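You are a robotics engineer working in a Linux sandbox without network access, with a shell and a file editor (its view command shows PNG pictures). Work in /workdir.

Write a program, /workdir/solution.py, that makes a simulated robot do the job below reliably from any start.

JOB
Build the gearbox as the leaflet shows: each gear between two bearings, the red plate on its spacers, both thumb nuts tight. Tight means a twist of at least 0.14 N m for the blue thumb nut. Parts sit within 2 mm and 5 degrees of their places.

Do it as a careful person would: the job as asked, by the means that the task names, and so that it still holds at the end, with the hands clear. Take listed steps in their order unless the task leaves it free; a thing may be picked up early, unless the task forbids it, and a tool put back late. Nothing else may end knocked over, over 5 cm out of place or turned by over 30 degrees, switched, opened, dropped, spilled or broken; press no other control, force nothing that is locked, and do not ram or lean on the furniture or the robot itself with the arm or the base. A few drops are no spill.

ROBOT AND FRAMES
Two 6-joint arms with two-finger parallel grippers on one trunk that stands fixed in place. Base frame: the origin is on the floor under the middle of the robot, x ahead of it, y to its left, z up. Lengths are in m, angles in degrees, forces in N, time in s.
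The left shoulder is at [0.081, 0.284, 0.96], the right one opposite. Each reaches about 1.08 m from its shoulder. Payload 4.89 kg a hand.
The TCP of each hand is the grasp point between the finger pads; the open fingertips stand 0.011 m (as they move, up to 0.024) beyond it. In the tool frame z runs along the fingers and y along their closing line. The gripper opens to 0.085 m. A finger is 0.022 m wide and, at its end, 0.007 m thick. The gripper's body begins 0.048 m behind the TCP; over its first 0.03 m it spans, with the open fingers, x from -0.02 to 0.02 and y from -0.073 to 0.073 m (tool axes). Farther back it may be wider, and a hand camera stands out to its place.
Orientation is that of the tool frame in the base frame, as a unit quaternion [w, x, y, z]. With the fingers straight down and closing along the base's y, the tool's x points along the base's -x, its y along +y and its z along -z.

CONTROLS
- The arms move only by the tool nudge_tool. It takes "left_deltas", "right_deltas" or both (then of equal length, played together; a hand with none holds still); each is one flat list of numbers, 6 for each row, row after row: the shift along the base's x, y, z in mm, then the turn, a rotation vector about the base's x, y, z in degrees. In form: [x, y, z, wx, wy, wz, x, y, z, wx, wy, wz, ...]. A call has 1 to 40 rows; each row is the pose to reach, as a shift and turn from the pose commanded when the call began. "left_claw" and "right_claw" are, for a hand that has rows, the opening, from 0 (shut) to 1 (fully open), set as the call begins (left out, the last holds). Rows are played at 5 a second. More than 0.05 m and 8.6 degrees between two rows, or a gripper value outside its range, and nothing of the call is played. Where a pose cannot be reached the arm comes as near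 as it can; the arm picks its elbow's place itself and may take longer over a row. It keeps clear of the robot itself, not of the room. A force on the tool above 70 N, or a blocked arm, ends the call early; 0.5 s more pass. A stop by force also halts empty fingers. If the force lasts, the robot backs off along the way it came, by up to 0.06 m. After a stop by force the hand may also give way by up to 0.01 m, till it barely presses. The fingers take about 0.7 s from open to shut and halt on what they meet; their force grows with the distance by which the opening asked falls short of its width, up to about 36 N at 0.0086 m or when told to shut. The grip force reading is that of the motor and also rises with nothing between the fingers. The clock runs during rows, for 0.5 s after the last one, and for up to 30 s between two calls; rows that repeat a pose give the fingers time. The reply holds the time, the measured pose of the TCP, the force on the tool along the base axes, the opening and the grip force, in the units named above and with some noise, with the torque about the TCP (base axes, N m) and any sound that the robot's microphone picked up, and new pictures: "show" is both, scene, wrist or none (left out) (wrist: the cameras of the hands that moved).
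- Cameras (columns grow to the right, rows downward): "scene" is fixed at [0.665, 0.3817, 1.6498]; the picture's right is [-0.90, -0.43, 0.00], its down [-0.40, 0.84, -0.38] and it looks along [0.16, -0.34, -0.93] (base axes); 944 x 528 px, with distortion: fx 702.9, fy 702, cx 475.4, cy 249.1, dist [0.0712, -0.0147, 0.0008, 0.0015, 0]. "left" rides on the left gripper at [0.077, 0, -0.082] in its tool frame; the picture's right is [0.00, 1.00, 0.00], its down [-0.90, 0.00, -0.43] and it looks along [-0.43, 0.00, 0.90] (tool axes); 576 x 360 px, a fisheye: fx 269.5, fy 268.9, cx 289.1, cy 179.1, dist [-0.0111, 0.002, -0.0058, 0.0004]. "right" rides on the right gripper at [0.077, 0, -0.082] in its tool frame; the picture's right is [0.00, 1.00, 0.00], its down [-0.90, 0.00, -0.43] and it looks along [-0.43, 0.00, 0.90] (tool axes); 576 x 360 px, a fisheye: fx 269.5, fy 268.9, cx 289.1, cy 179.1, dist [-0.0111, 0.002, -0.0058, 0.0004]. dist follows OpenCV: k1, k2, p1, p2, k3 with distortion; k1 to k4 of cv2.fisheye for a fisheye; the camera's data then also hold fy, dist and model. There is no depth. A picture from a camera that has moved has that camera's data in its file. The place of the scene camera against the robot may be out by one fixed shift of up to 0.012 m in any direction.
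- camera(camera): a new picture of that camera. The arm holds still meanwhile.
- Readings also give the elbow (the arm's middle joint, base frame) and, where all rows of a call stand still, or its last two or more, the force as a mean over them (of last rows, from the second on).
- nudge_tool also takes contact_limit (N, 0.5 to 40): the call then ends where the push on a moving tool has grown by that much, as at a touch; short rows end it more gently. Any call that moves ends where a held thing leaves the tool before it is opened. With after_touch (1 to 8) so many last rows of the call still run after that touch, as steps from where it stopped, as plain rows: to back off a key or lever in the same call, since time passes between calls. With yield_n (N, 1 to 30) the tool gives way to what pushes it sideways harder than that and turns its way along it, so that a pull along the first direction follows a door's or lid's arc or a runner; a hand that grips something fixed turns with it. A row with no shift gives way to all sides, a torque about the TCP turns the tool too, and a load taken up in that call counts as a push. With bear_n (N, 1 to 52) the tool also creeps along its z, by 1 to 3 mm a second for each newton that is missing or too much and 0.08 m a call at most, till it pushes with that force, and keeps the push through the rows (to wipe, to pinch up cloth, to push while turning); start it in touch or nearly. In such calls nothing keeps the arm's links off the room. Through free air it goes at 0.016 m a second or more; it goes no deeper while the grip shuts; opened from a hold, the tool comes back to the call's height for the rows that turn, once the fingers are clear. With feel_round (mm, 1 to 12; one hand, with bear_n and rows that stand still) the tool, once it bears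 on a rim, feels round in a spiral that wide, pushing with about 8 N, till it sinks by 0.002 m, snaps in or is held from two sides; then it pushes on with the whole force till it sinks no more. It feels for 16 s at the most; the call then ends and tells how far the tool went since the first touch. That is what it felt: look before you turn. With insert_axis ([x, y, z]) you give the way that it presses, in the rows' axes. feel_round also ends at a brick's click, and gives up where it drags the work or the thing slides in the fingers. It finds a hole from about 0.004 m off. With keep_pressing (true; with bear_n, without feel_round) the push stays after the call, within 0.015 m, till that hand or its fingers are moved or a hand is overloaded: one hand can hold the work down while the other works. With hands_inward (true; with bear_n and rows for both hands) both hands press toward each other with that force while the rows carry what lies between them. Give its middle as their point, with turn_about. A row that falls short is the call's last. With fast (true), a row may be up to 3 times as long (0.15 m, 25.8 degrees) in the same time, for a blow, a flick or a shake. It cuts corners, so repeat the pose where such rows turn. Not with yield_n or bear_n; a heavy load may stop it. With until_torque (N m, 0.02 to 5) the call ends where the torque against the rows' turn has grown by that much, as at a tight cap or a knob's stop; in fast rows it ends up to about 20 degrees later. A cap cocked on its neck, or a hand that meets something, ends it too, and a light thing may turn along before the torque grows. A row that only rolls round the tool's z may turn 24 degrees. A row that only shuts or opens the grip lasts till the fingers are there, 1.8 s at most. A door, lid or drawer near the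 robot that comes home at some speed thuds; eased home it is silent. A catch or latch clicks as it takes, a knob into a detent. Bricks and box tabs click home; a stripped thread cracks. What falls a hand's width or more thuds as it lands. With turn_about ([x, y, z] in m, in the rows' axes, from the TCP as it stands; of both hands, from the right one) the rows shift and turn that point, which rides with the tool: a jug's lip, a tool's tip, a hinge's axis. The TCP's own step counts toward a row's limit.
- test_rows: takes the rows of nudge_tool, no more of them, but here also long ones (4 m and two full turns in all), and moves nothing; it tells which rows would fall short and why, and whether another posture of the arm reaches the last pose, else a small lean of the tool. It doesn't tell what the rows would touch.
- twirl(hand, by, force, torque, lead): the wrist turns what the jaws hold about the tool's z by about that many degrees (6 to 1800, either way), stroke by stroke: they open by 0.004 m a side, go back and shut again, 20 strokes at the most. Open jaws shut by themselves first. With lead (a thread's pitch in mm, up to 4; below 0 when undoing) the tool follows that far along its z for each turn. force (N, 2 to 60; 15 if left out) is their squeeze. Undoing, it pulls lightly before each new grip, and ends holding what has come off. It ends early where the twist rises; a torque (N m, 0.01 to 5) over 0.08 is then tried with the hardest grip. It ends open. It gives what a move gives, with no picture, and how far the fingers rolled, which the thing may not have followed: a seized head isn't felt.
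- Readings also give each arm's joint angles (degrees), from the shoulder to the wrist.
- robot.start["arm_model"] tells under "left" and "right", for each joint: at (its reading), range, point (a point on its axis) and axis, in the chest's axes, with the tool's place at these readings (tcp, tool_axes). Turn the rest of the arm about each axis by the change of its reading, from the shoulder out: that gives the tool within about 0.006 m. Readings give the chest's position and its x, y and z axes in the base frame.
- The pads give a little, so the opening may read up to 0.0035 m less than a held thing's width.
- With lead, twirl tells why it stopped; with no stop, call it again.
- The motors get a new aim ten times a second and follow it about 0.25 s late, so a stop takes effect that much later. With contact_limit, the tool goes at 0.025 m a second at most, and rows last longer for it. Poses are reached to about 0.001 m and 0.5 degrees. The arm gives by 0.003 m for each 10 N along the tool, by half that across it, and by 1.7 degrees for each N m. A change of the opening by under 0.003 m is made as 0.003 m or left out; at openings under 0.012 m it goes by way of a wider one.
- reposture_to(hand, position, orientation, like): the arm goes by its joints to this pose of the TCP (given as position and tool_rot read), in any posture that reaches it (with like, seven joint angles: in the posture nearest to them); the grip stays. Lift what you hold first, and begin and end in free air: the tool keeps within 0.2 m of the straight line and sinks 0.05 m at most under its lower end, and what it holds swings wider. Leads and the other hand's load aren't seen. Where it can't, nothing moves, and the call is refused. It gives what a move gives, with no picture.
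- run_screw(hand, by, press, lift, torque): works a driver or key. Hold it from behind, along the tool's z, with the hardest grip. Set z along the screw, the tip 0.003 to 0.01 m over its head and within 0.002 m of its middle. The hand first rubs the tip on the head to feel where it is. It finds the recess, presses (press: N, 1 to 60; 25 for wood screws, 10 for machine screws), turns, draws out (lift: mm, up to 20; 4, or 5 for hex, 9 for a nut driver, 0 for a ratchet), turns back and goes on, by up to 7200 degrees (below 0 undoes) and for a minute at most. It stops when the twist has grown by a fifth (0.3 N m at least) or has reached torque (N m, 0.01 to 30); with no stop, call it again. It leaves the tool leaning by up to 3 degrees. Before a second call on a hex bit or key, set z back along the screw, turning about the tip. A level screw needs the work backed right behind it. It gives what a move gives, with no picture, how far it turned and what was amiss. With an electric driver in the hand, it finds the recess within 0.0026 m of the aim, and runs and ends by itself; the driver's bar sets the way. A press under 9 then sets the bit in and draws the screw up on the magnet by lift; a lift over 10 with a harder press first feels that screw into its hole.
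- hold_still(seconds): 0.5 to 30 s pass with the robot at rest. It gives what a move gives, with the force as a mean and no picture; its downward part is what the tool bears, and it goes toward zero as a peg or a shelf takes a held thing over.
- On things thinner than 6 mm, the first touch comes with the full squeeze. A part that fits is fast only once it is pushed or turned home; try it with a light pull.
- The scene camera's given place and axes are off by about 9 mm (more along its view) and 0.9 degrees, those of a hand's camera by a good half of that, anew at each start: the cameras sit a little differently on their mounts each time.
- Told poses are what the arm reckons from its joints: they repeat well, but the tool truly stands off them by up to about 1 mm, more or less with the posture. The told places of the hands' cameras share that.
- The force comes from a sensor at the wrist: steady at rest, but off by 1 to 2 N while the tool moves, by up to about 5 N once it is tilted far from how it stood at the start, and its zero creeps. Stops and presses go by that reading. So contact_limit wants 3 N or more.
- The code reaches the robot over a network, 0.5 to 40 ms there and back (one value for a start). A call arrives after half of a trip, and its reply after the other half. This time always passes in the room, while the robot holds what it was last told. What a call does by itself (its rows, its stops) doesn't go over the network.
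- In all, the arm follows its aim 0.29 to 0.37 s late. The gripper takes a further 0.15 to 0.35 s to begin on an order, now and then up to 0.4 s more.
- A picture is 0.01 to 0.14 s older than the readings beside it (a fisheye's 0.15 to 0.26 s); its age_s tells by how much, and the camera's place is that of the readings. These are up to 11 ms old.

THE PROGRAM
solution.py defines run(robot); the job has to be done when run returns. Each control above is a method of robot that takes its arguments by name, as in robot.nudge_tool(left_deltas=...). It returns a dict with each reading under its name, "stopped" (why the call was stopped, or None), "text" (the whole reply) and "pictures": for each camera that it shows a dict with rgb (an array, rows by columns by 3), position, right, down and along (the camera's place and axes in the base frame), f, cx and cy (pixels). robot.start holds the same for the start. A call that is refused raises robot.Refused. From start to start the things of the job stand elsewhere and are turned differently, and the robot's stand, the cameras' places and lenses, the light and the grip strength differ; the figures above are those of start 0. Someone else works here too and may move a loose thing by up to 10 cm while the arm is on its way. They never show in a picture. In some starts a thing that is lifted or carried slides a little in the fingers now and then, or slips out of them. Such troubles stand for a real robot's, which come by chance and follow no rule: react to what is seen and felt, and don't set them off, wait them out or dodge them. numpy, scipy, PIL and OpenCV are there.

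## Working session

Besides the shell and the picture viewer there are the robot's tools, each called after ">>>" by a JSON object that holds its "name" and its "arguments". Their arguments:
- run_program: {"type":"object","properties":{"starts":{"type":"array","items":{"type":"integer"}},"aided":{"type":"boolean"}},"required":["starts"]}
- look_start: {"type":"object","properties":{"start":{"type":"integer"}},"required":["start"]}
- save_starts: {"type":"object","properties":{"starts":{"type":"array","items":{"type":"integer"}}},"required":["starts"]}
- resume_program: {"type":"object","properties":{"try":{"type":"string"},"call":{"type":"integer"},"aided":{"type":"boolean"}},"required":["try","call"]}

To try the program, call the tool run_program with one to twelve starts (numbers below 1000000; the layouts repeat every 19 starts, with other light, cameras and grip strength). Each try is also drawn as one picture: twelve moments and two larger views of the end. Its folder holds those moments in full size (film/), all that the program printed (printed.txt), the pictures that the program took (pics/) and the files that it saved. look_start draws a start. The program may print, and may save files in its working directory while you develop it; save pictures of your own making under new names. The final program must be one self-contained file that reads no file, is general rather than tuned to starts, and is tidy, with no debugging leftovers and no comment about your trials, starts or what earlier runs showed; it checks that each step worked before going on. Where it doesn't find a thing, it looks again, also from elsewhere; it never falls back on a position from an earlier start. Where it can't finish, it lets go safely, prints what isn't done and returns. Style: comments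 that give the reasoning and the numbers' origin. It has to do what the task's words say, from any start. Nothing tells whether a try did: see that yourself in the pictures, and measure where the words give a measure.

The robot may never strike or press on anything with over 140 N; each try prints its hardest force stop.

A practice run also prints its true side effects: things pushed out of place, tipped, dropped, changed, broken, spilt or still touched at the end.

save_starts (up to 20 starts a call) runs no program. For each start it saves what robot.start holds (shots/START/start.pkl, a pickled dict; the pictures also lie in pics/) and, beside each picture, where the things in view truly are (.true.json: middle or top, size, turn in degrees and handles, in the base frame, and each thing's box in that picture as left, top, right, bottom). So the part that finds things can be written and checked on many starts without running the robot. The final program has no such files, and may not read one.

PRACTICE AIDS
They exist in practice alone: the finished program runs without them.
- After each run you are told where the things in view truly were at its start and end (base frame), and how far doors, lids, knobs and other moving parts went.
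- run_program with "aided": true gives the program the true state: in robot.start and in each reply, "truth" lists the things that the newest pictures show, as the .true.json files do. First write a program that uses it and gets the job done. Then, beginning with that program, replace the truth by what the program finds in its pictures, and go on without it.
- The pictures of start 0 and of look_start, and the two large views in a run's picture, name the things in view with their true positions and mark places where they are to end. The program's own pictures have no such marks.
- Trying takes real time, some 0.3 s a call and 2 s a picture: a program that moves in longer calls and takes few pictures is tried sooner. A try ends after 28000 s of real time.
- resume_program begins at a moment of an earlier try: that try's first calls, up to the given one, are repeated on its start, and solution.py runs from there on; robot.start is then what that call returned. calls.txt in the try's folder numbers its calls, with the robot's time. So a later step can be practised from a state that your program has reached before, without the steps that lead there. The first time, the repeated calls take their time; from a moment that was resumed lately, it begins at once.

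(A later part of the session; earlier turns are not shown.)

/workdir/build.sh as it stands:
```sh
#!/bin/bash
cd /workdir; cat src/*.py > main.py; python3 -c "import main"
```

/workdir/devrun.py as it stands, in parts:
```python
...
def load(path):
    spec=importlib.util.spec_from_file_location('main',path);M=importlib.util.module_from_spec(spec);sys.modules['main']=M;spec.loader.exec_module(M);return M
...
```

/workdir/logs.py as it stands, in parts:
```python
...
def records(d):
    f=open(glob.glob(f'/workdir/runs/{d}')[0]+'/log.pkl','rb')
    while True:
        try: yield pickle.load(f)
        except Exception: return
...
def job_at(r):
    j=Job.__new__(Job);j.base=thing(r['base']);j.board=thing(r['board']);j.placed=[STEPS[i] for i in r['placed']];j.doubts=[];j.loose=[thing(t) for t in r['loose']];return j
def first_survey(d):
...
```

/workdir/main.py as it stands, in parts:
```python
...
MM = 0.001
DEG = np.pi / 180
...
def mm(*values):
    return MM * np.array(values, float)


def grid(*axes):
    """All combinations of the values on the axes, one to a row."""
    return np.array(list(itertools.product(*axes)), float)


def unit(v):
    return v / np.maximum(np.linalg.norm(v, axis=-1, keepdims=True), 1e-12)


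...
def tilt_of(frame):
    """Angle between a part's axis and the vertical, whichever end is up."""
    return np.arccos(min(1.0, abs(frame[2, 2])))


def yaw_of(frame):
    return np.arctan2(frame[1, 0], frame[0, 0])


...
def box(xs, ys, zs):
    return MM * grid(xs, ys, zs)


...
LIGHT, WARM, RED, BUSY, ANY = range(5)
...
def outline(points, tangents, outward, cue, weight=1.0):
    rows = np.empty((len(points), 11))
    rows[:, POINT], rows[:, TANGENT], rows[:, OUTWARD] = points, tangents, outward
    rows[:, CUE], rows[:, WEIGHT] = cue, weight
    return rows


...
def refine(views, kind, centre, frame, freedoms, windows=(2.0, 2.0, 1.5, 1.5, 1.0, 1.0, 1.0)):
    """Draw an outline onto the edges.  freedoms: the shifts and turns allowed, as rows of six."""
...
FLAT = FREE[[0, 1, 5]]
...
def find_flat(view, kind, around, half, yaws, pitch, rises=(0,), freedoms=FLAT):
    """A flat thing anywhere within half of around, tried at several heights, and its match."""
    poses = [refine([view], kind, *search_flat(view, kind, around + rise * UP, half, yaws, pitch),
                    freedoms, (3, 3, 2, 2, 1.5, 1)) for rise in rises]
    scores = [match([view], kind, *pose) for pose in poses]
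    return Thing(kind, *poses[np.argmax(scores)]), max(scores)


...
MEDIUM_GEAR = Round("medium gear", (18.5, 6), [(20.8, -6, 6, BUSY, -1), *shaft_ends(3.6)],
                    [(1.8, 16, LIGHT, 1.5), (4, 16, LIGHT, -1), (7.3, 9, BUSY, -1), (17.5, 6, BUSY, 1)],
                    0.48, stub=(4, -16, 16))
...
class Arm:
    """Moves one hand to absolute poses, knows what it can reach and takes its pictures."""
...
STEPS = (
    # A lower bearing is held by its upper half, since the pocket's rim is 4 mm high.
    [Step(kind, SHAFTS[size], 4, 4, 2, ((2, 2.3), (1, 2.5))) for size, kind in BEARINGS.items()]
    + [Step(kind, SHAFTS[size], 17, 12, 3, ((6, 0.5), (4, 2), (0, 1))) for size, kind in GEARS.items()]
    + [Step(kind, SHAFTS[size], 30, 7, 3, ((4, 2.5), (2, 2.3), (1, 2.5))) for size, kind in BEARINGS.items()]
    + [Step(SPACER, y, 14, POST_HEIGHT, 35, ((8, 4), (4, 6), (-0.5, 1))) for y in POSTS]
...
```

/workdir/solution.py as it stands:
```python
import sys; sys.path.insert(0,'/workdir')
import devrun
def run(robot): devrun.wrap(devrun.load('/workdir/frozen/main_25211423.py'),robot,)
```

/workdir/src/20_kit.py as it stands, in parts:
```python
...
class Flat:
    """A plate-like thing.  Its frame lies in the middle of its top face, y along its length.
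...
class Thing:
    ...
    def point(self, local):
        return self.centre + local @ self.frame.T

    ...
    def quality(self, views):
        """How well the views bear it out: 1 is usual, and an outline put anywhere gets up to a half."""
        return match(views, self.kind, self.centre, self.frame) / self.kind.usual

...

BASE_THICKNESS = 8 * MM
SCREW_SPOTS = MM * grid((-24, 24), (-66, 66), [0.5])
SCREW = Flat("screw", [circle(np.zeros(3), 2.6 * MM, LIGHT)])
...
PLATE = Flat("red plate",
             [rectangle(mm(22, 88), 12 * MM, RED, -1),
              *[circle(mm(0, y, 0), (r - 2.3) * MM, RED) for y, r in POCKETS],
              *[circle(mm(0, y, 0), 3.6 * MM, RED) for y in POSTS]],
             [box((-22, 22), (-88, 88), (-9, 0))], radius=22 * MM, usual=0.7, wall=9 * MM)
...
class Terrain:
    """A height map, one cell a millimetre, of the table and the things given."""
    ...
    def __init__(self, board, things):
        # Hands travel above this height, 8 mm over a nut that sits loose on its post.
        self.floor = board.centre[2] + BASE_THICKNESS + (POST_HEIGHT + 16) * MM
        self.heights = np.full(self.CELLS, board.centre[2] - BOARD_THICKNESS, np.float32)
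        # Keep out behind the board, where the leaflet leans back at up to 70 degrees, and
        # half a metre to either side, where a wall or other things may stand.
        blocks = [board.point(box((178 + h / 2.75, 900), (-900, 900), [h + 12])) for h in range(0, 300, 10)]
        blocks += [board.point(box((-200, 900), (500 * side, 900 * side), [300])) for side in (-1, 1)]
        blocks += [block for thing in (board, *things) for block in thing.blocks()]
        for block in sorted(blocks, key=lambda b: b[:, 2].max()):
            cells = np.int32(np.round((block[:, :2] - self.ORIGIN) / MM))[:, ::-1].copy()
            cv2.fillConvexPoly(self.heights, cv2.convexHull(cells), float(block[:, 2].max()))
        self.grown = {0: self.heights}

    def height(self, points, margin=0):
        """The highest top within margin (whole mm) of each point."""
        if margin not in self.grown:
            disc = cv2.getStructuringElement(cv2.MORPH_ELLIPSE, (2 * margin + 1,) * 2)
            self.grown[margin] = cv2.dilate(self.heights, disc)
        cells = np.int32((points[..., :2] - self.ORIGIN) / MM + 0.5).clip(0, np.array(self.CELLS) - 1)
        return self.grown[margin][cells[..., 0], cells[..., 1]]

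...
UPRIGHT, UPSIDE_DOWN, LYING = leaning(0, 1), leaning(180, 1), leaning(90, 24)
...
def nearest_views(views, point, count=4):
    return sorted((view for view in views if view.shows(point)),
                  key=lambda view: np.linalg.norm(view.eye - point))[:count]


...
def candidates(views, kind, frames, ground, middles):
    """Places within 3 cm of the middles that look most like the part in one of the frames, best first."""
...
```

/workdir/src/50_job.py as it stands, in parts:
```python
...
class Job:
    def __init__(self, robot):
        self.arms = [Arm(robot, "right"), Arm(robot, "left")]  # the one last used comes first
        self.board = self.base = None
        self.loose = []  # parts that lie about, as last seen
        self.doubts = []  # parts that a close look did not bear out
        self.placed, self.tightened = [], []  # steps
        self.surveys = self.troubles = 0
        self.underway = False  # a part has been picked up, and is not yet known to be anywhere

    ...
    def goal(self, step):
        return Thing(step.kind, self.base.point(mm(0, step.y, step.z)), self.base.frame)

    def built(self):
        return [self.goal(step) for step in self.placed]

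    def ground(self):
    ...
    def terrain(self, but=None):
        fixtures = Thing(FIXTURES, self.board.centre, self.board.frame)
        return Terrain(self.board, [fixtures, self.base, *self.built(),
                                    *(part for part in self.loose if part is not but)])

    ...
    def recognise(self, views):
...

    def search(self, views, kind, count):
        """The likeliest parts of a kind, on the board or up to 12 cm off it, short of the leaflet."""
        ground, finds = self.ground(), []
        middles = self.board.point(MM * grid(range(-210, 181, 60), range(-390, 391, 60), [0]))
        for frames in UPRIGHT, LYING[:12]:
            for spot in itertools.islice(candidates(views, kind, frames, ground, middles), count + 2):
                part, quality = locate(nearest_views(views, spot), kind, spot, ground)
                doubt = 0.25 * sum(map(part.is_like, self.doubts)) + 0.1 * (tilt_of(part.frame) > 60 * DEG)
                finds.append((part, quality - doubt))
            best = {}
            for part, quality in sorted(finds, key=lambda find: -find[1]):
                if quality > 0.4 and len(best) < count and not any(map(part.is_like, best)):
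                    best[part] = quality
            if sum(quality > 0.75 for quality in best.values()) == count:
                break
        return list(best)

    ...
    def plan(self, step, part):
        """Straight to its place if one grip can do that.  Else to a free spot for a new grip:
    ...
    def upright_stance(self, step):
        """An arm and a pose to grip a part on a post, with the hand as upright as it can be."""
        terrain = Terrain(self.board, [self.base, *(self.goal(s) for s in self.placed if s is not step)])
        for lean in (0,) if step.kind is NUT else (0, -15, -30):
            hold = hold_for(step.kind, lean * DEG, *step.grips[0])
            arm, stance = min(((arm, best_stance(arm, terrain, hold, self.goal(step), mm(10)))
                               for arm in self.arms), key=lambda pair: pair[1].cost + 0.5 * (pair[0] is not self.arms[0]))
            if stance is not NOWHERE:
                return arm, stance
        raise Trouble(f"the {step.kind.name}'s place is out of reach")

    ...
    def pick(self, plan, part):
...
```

```bash
cd /workdir && export OMP_NUM_THREADS=1 OPENBLAS_NUM_THREADS=1
python3 - <<'E'
import re
p='src/20_kit.py';s=open(p).read()
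s=s.replace('''BASE_THICKNESS = 8 * MM
''','''

def wedge(half_width):
    """Steps that cover a card which stands on the y axis and leans back at 65 degrees."""
    return [box((h / 2.15, 280), (-half_width, half_width), [h + 4]) for h in range(0, 280, 4)]


def card_edge(start, end, outward):
    """An edge of white card against the table's wood, in both cues that show it."""
    points = np.linspace(mm(*start), mm(*end), int(np.linalg.norm(np.subtract(end, start)) / 10))
    along = unit(points[-1] - points[0])
    return np.vstack([outline(points, along, outward, WARM), outline(points, along, outward, LIGHT, -1)])


# The leaflet is an A3 card.  Its frame lies in the middle of its foot, on the table.
LEAFLET_FOOT = Flat("leaflet", [card_edge((0, -205, 0), (0, 205, 0), (-1, 0, 0))])
LEAFLET = Flat("leaflet", [LEAFLET_FOOT.rows, *[card_edge((2, 210 * side, 4), (65, 210 * side, 140), (0, side, 0))
                                                for side in (-1, 1)]], wedge(215), usual=0.45)
# Until it has been seen, it might stand anywhere behind the board.
UNSEEN_LEAFLET = Flat("leaflet", [LEAFLET.rows], wedge(900))

BASE_THICKNESS = 8 * MM
''')
s=s.replace('''        # Keep out behind the board, where the leaflet leans back at up to 70 degrees, and
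        # half a metre to either side, where a wall or other things may stand.
        blocks = [board.point(box((178 + h / 2.75, 900), (-900, 900), [h + 12])) for h in range(0, 300, 10)]
        blocks += [board.point(box((-200, 900), (500 * side, 900 * side), [300])) for side in (-1, 1)]
''','''        # Keep out well behind and beside the board, where a wall or other things may stand.
        blocks = [board.point(box(xs, ys, [300])) for xs, ys in (
            ((360, 900), (-900, 900)), ((-200, 900), (500, 900)), ((-200, 900), (-500, -900)))]
''')
open(p,'w').write(s)
p='src/50_job.py';s=open(p).read()
s=s.replace("self.board = self.base = None","self.board = self.base = self.leaflet = None")
s=s.replace('''        return Terrain(self.board, [fixtures, self.base, *self.built(),
''','''        leaflet = self.leaflet or Thing(UNSEEN_LEAFLET, self.board.point(mm(165, 0, -8)), self.board.frame)
        return Terrain(self.board, [fixtures, leaflet, self.base, *self.built(),
''')
s=s.replace('''        self.loose = []
        if wanted[PLATE]:''','''        self.leaflet = self.leaflet or self.find_leaflet(views)
        self.loose = []
        if wanted[PLATE]:''')
s=s.replace('''    def search(self, views, kind, count):
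        """The likeliest parts of a kind, on the board or up to 12 cm off it, short of the leaflet."""
        ground, finds = self.ground(), []
        middles = self.board.point(MM * grid(range(-210, 181, 60), range(-390, 391, 60), [0]))
        for frames in UPRIGHT, LYING[:12]:
            for spot in itertools.islice(candidates(views, kind, frames, ground, middles), count + 2):
''','''    def find_leaflet(self, views):
        """The leaflet behind the board, or None.  A dropped part may roll up to its foot."""
        around, finds = self.board.point(mm(235, 0, -8)), []
        for view in nearest_views(views, around):
            foot, _ = find_flat(view, LEAFLET_FOOT, around, (0.08, 0.16),
                                yaw_of(self.board.frame) + np.arange(-18, 19) * DEG, 3 * MM)
            pose = refine(views, LEAFLET, foot.centre, foot.frame, FLAT, (8, 8, 6, 4, 3, 2, 1.5, 1))
            finds.append(Thing(LEAFLET, *pose))
        return max((find for find in finds if find.quality(views) > 0.55),
                   key=lambda find: find.quality(views), default=None)

    def search(self, views, kind, count):
        """The likeliest parts of a kind, on the board or up to 14 cm off it."""
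        ground, finds = self.ground(), []
        printed = Terrain(self.board, [self.leaflet] if self.leaflet else [])  # it shows parts too
        middles = self.board.point(MM * grid(range(-210, 271, 60), range(-390, 391, 60), [0]))
        for frames in UPRIGHT, LYING[:12]:
            spots = (spot for spot in candidates(views, kind, frames, ground, middles)
                     if printed.height(spot) < self.board.centre[2] + MM)
            for spot in itertools.islice(spots, count + 2):
''')
s=s.replace('''        terrain = Terrain(self.board, [self.base, *(self.goal(s) for s in self.placed if s is not step)])
''','''        terrain = self.terrain(but=step)
''')
s=s.replace('''    def built(self):
        return [self.goal(step) for step in self.placed]
''','''    def built(self, but=None):
        return [self.goal(step) for step in self.placed if step is not but]
''')
s=s.replace("[fixtures, leaflet, self.base, *self.built(),","[fixtures, leaflet, self.base, *self.built(but),")
open(p,'w').write(s)
p='logs.py';s=open(p).read()
s=s.replace("j.doubts=[];","j.doubts=[];j.leaflet=None;")
open(p,'w').write(s)
E
./build.sh; cat t_survey.py t_plan.py | head -80; grep -n "Terrain(" src/*.py
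```

```text
from logs import *
import sys,time
for d in sys.argv[1:]:
    rs=first_survey(d);V=[view(r) for r in rs];j=job_at(rs[-1]);t0=time.time()
    Q={};ol=M.locate
    def loc(*a):
        p,q=ol(*a);Q.setdefault(p.kind,[]).append((p,q));return p,q
    M.locate=loc;j.recognise(V);M.locate=ol
    T=start_truth(d);line=d[4:]
    for kind in SEARCH_ORDER:
        tr=[t for t in T if kind_of(M,t['name']) is kind];line+=' |'+kind.name[0]+kind.name.split()[-1][0];false=(0,'')
        for p,q in Q[kind]:
            t=min(tr,key=lambda t:np.linalg.norm(t['centre']-p.centre));e=np.linalg.norm(t['centre']-p.centre+(kind is NUT)*mm(0,0,2))/MM;dt=tilt_of(p.frame)/DEG-t['tilt']
            if p in j.loose: line+=' %.2f'%q+('WRONG' if e>12 else '' if e<2.5 and abs(dt)<6 else '(%.1f,%d)'%(e,dt))
            elif e>12: false=max(false,(q,'B' if abs(p.centre-j.base.centre)[0]<.04 and abs(p.centre-j.base.centre)[1]<.095 else ''))
        line+=' x%.1f%s'%false
    pl=[t for t in T if 'top plate' in t['name']][0]
    print(line,np.round((j.loose[0].centre-pl['centre'])/MM),'%.0f'%(yaw_of(j.loose[0].frame)/DEG),'%.0fs'%(time.time()-t0),flush=True)
import data,main as M,numpy as np,time,pickle,sys
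from main import *
class R: pass
def truth_things(T):
    out=[]
    for t in T:
        kind=data.kind_of(M,t['name']);c=np.array(t['centre'])
        if kind: out.append(Thing(kind,c,np.eye(3)));out[-1].t=t
        elif 'top plate' in t['name']: out.append(Thing(PLATE,c+[0,0,.005],np.eye(3)))
    return out
if __name__=='__main__':
  MT=pickle.load(open('mounts.pkl','rb'))
  for k in map(int,sys.argv[1:]):
    r=R();r.start=pickle.load(open(f'shots/{k}/start.pkl','rb'));arms=[Arm(r,'right'),Arm(r,'left')]
    T,b,V,_=data.views(k,M,MT[k]);loose=truth_things(T);t0=time.time()
    board=Thing(BOARD,b,np.eye(3));fixed=[Thing(FIXTURES,b,np.eye(3)),Thing(BASE,b+[.035,0,.008],np.eye(3))];base=fixed[1]
    for th in loose:
        if th.kind is not PLATE and th.t['tilt']:
            vs=[v for v in V if isinstance(v.tag,tuple) and list(v.tag[1])==list(th.t['centre'])]
            f,q=locate(vs,th.kind,th.centre,Terrain(board,[]));print('   ',th.kind.name,th.t['tilt'],round(tilt_of(f.frame)/DEG,1),np.round((f.centre-th.centre)/MM,1),round(q,2));th.frame=f.frame
    line=''
    for st in STEPS:
        goal=Thing(st.kind,base.point(mm(0,st.y,st.z)),base.frame)
        for rep in range(3):
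            ps=[]
            for p in loose:
                if p.kind is st.kind:
                    te=Terrain(board,fixed+[o for o in loose if o is not p])
                    pl=best_plan(arms,te,st,p,[goal],True)
                    if not pl:
                        goals=[Thing(p.kind,s+p.kind.length*UP,np.eye(3)) for s in free_spots(arms,te,board)]
                        pl=best_plan(arms,te,st,p,goals,False)
                    if pl: ps.append((pl.cost+20*(not pl.final),pl,p))
            if not ps: line+=' NONE:'+st.kind.name;break
            _,pl,p=min(ps,key=lambda a:a[0]);loose.remove(p)
            lean=np.degrees(np.arctan2(pl.hold.frame[0,2],-pl.hold.frame[2,2]))
            line+=' %s%s%s%.0f/%.0f'%(st.kind.name[0]+st.kind.name.split()[-1][0],'' if pl.final else '~',pl.arm.name[0].upper(),lean+0,pl.cost)
            if pl.final: fixed.append(goal);break
            loose.append(Thing(p.kind,pl.put.place+pl.put.frame@pl.hold.centre,np.eye(3)))
    print(k,line,'%.0fs'%(time.time()-t0),flush=True)
src/50_job.py:36:        return Terrain(self.board, [self.base, *self.built()])
src/50_job.py:41:        return Terrain(self.board, [fixtures, leaflet, self.base, *self.built(but),
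src/50_job.py:71:        arm.go(arm.lifted(arm.place, arm.frame, Terrain(self.board, []).floor), **options)
src/50_job.py:171:        printed = Terrain(self.board, [self.leaflet] if self.leaflet else [])  # it shows parts too
```

```bash
cd /workdir && export OMP_NUM_THREADS=1 OPENBLAS_NUM_THREADS=1 && python3 - <<'E'
p='src/50_job.py';s=open(p).read()
s=s.replace('''        terrain = self.terrain(but=step)
''','''        terrain = Terrain(self.board, [self.base, *self.built(but=step)])
''')
s=s.replace("[fixtures, leaflet, self.base, *self.built(but),","[fixtures, leaflet, self.base, *self.built(),")
open(p,'w').write(s)
E
./build.sh; cat > t_s20.py <<'E'
from logs import *
import time
class R: pass
rob=R();rob.start=pickle.load(open('shots/1/start.pkl','rb'))
rs=[r for r in records('024_start20') if r['tag']=='survey']
for i in range(1,8):
    g=rs[12*i:12*i+12];j=job_at(g[-1]);j.arms=[Arm(rob,'right'),Arm(rob,'left')];V=[view(r) for r in g];t=time.time();j.recognise(V)
    p=[p for p in j.loose if p.kind is MEDIUM_GEAR][0]
    pl=j.plan(STEPS[3],p)
    print(np.round(p.centre/MM),round(tilt_of(p.frame)/DEG),'q %.2f'%p.quality(nearest_views([view(r) for r in g],p.centre)),pl and (pl.arm.name,pl.cost,pl.final,np.round(pl.pick.frame,2).tolist(),pl.pick.opening),'%.0fs'%(time.time()-t))
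E
python3 t_s20.py
```

```text
[969. 199. 756.] 32 q 0.62 ('left', np.float64(3.5754874605347724), True, [[-0.88, 0.22, 0.42], [0.07, 0.94, -0.34], [-0.46, -0.27, -0.84]], np.float64(0.049)) 30s
[663. 283. 745.] 90 q 0.66 None 32s
[970. 199. 755.] 35 q 0.66 ('left', np.float64(3.983883742044636), True, [[-0.89, 0.11, 0.43], [-0.07, 0.92, -0.38], [-0.44, -0.37, -0.82]], np.float64(0.049)) 33s
[969. 199. 755.] 34 q 0.64 ('left', np.float64(3.6117179771893175), True, [[-0.88, 0.21, 0.43], [0.06, 0.94, -0.35], [-0.48, -0.28, -0.83]], np.float64(0.049)) 31s
[663. 283. 748.] 90 q 0.66 ('left', np.float64(13.907158717043636), True, [[-0.0, 1.0, 0.0], [0.77, 0.0, -0.64], [-0.64, 0.0, -0.77]], np.float64(0.049)) 38s
[969. 199. 755.] 36 q 0.71 ('left', np.float64(3.686411504105752), True, [[-0.86, 0.26, 0.45], [0.08, 0.92, -0.38], [-0.51, -0.29, -0.81]], np.float64(0.049)) 34s
[969. 199. 755.] 33 q 0.61 ('left', np.float64(3.6094631887049924), True, [[-0.88, 0.19, 0.44], [0.04, 0.94, -0.33], [-0.48, -0.27, -0.84]], np.float64(0.049)) 29s
```

```bash
cd /workdir && export OMP_NUM_THREADS=1 OPENBLAS_NUM_THREADS=1 && timeout 570 python3 t_survey.py 013_start1 013_start2 013_start3 013_start4 013_start5 013_start7 013_start10 013_start18 022_start0 022_start6 022_start8 022_start9 022_start11 022_start12 022_start13 022_start14 022_start15 022_start16 022_start17
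```

```text
start1 |sg 0.93 x0.3 |lb 0.99 1.03 x0.4 |tn 1.01 1.00 x0.5 |sb 1.03 1.04 1.03 1.01 x0.3 |lg 0.87 x0.3 |ss 1.04 1.06 x0.4 |mg 0.99 x0.5 [ 0. -0.  5.] -0 20s
start2 |sg 0.92 x0.4 |lb 1.04 1.05 x0.3 |tn 0.96 1.04 x0.5 |sb 0.98 0.98 1.02 0.90 x0.3 |lg 1.03 x0.3 |ss 1.06 1.00 x0.5 |mg 0.94 x0.6 [ 0. -0.  4.] 0 21s
start3 |sg 0.88 x0.2 |lb 1.06 1.03 x0.3 |tn 1.05 1.01 x0.5 |sb 1.00 0.96 0.99 0.93 x0.4 |lg 0.97 x0.3 |ss 1.11 1.01 x0.5 |mg 0.74 x0.6 [-0. -1.  5.] -0 34s
start4 |sg 0.86 x0.3 |lb 1.05 1.06 x0.4 |tn 1.09 1.05 x0.6 |sb 1.07 1.04 1.05 1.06 x0.5 |lg 0.94 x0.3 |ss 1.12 0.81 x0.6 |mg 0.99 x0.5 [-1.  1.  4.] 0 26s
start5 |sg 0.84 x0.3 |lb 1.04 1.05 x0.4 |tn 1.04 1.02 x0.5 |sb 1.03 1.00 1.03 1.01 x0.4 |lg 0.90 x0.4 |ss 1.06 0.92 x0.3 |mg 0.88 x0.4 [1. 0. 4.] -0 20s
start7 |sg 0.66 x0.4 |lb 0.78 0.85 x0.3 |tn 0.98 0.98 x0.5 |sb 0.97 0.96 0.98 0.93 x0.3 |lg 0.84 x0.3 |ss 0.88 0.98 x0.5 |mg 0.93 x0.5 [-1.  0.  3.] 0 35s
start10 |sg 0.71 x0.3 |lb 0.98 0.90 x0.3 |tn 1.04 1.00 x0.6 |sb 0.87 0.91 0.75 0.87 x0.4 |lg 0.51(7.1,0) x0.4 |ss 0.95 0.94 x0.5 |mg 0.66 x0.6 [ 1. -0.  4.] -0 57s
start18 |sg 0.74 x0.3 |lb 1.06 1.04 x0.3 |tn 1.04 0.93 x0.5 |sb 1.01 0.96 1.01 1.03 x0.4 |lg 0.75 x0.3 |ss 0.98 0.86 x0.5 |mg 0.94 x0.5 [1. 1. 3.] -0 29s
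start0 |sg 0.99 x0.3 |lb 0.96 1.00 x0.6 |tn 1.00 1.00 x0.5 |sb 1.01 1.01 0.98 0.94 x0.4 |lg 0.88 x0.3 |ss 0.98 1.06 x0.4 |mg 0.93 x0.6 [ 1. -0.  5.] 0 20s
start6 |sg 0.83 x0.2 |lb 1.00 1.10 x0.3 |tn 0.99 1.00 x0.4 |sb 0.89 0.85 0.87 0.85 x0.4 |lg 0.89 x0.3 |ss 0.96 1.04 x0.4 |mg 0.95 x0.5 [-1. -0.  5.] 0 22s
start8 |sg 0.84 x0.4 |lb 0.99 0.99 x0.4 |tn 0.97 0.98 x0.6 |sb 0.84 0.92 0.90 0.90 x0.4 |lg 0.93 x0.3 |ss 0.95 0.95 x0.4 |mg 0.97 x0.4 [-0.  0.  4.] 0 19s
start9 |sg 0.77 x0.3 |lb 0.89 1.00 x0.3 |tn 0.94 1.04 x0.5 |sb 0.86 0.87 0.85 0.83 x0.3 |lg 0.98 x0.3 |ss 0.87 1.00 x0.5 |mg 0.85 x0.4 [-1.  0.  4.] -0 22s
start11 |sg 0.98 x0.4 |lb 0.92 1.01 x0.5 |tn 0.97 1.01 x0.6 |sb 0.95 0.91 0.76 0.93 x0.4 |lg 0.88 x0.5 |ss 0.96 1.00 x0.5 |mg 0.98 x0.7 [-2.  1.  5.] -0 18s
start12 |sg 0.99 x0.4 |lb 1.05 1.04 x0.3 |tn 1.02 1.05 x0.6 |sb 1.04 1.04 1.03 1.02 x0.4 |lg 0.90 x0.2 |ss 1.10 1.06 x0.4 |mg 1.01 x0.7 [-0. -0.  4.] -0 20s
start13 |sg 0.96 x0.2 |lb 1.02 1.07 x0.4 |tn 1.01 1.08 x0.4 |sb 1.07 1.05 1.04 0.98 x0.3 |lg 0.99 x0.2 |ss 1.09 1.09 x0.5 |mg 0.78 x0.5 [ 1. -0.  5.] 0 18s
start14 |sg 0.94 x0.3 |lb 1.05 1.07 x0.4 |tn 1.08 1.08 x0.6 |sb 1.09 1.08 0.98 1.06 x0.4 |lg 0.97 x0.3 |ss 1.10 1.10 x0.4 |mg 0.86 x0.5 [-0.  0.  5.] 0 18s
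start15 |sg 0.77 x0.2 |lb 1.05 1.04 x0.4 |tn 1.06 0.94 x0.5 |sb 0.83 0.82 0.74 0.82 x0.4 |lg 0.78 x0.3 |ss 0.78 0.97 x0.4B |mg 0.85 x0.4 [-1.  1.  3.] 0 29s
start16 |sg 1.00 x0.4 |lb 1.05 1.04 x0.3B |tn 1.05 1.06 x0.3 |sb 1.05 1.06 0.96 1.03 x0.4 |lg 0.86 x0.3 |ss 1.09 1.04 x0.5 |mg 1.01 x0.4 [-0. -1.  4.] 0 19s
start17 |sg 1.01 x0.2 |lb 1.04 0.96 x0.3B |tn 1.04 0.96 x0.5 |sb 0.89 0.93 0.93 0.96 x0.4 |lg 0.87 x0.3 |ss 1.06 1.05 x0.4 |mg 0.94 x0.6 [-0.  0.  4.] 0 20s
```

```bash
cd /workdir && ./build.sh && cp main.py solution.py && mkdir -p good && cp main.py good/v1.py
```

```text
(no output)
```

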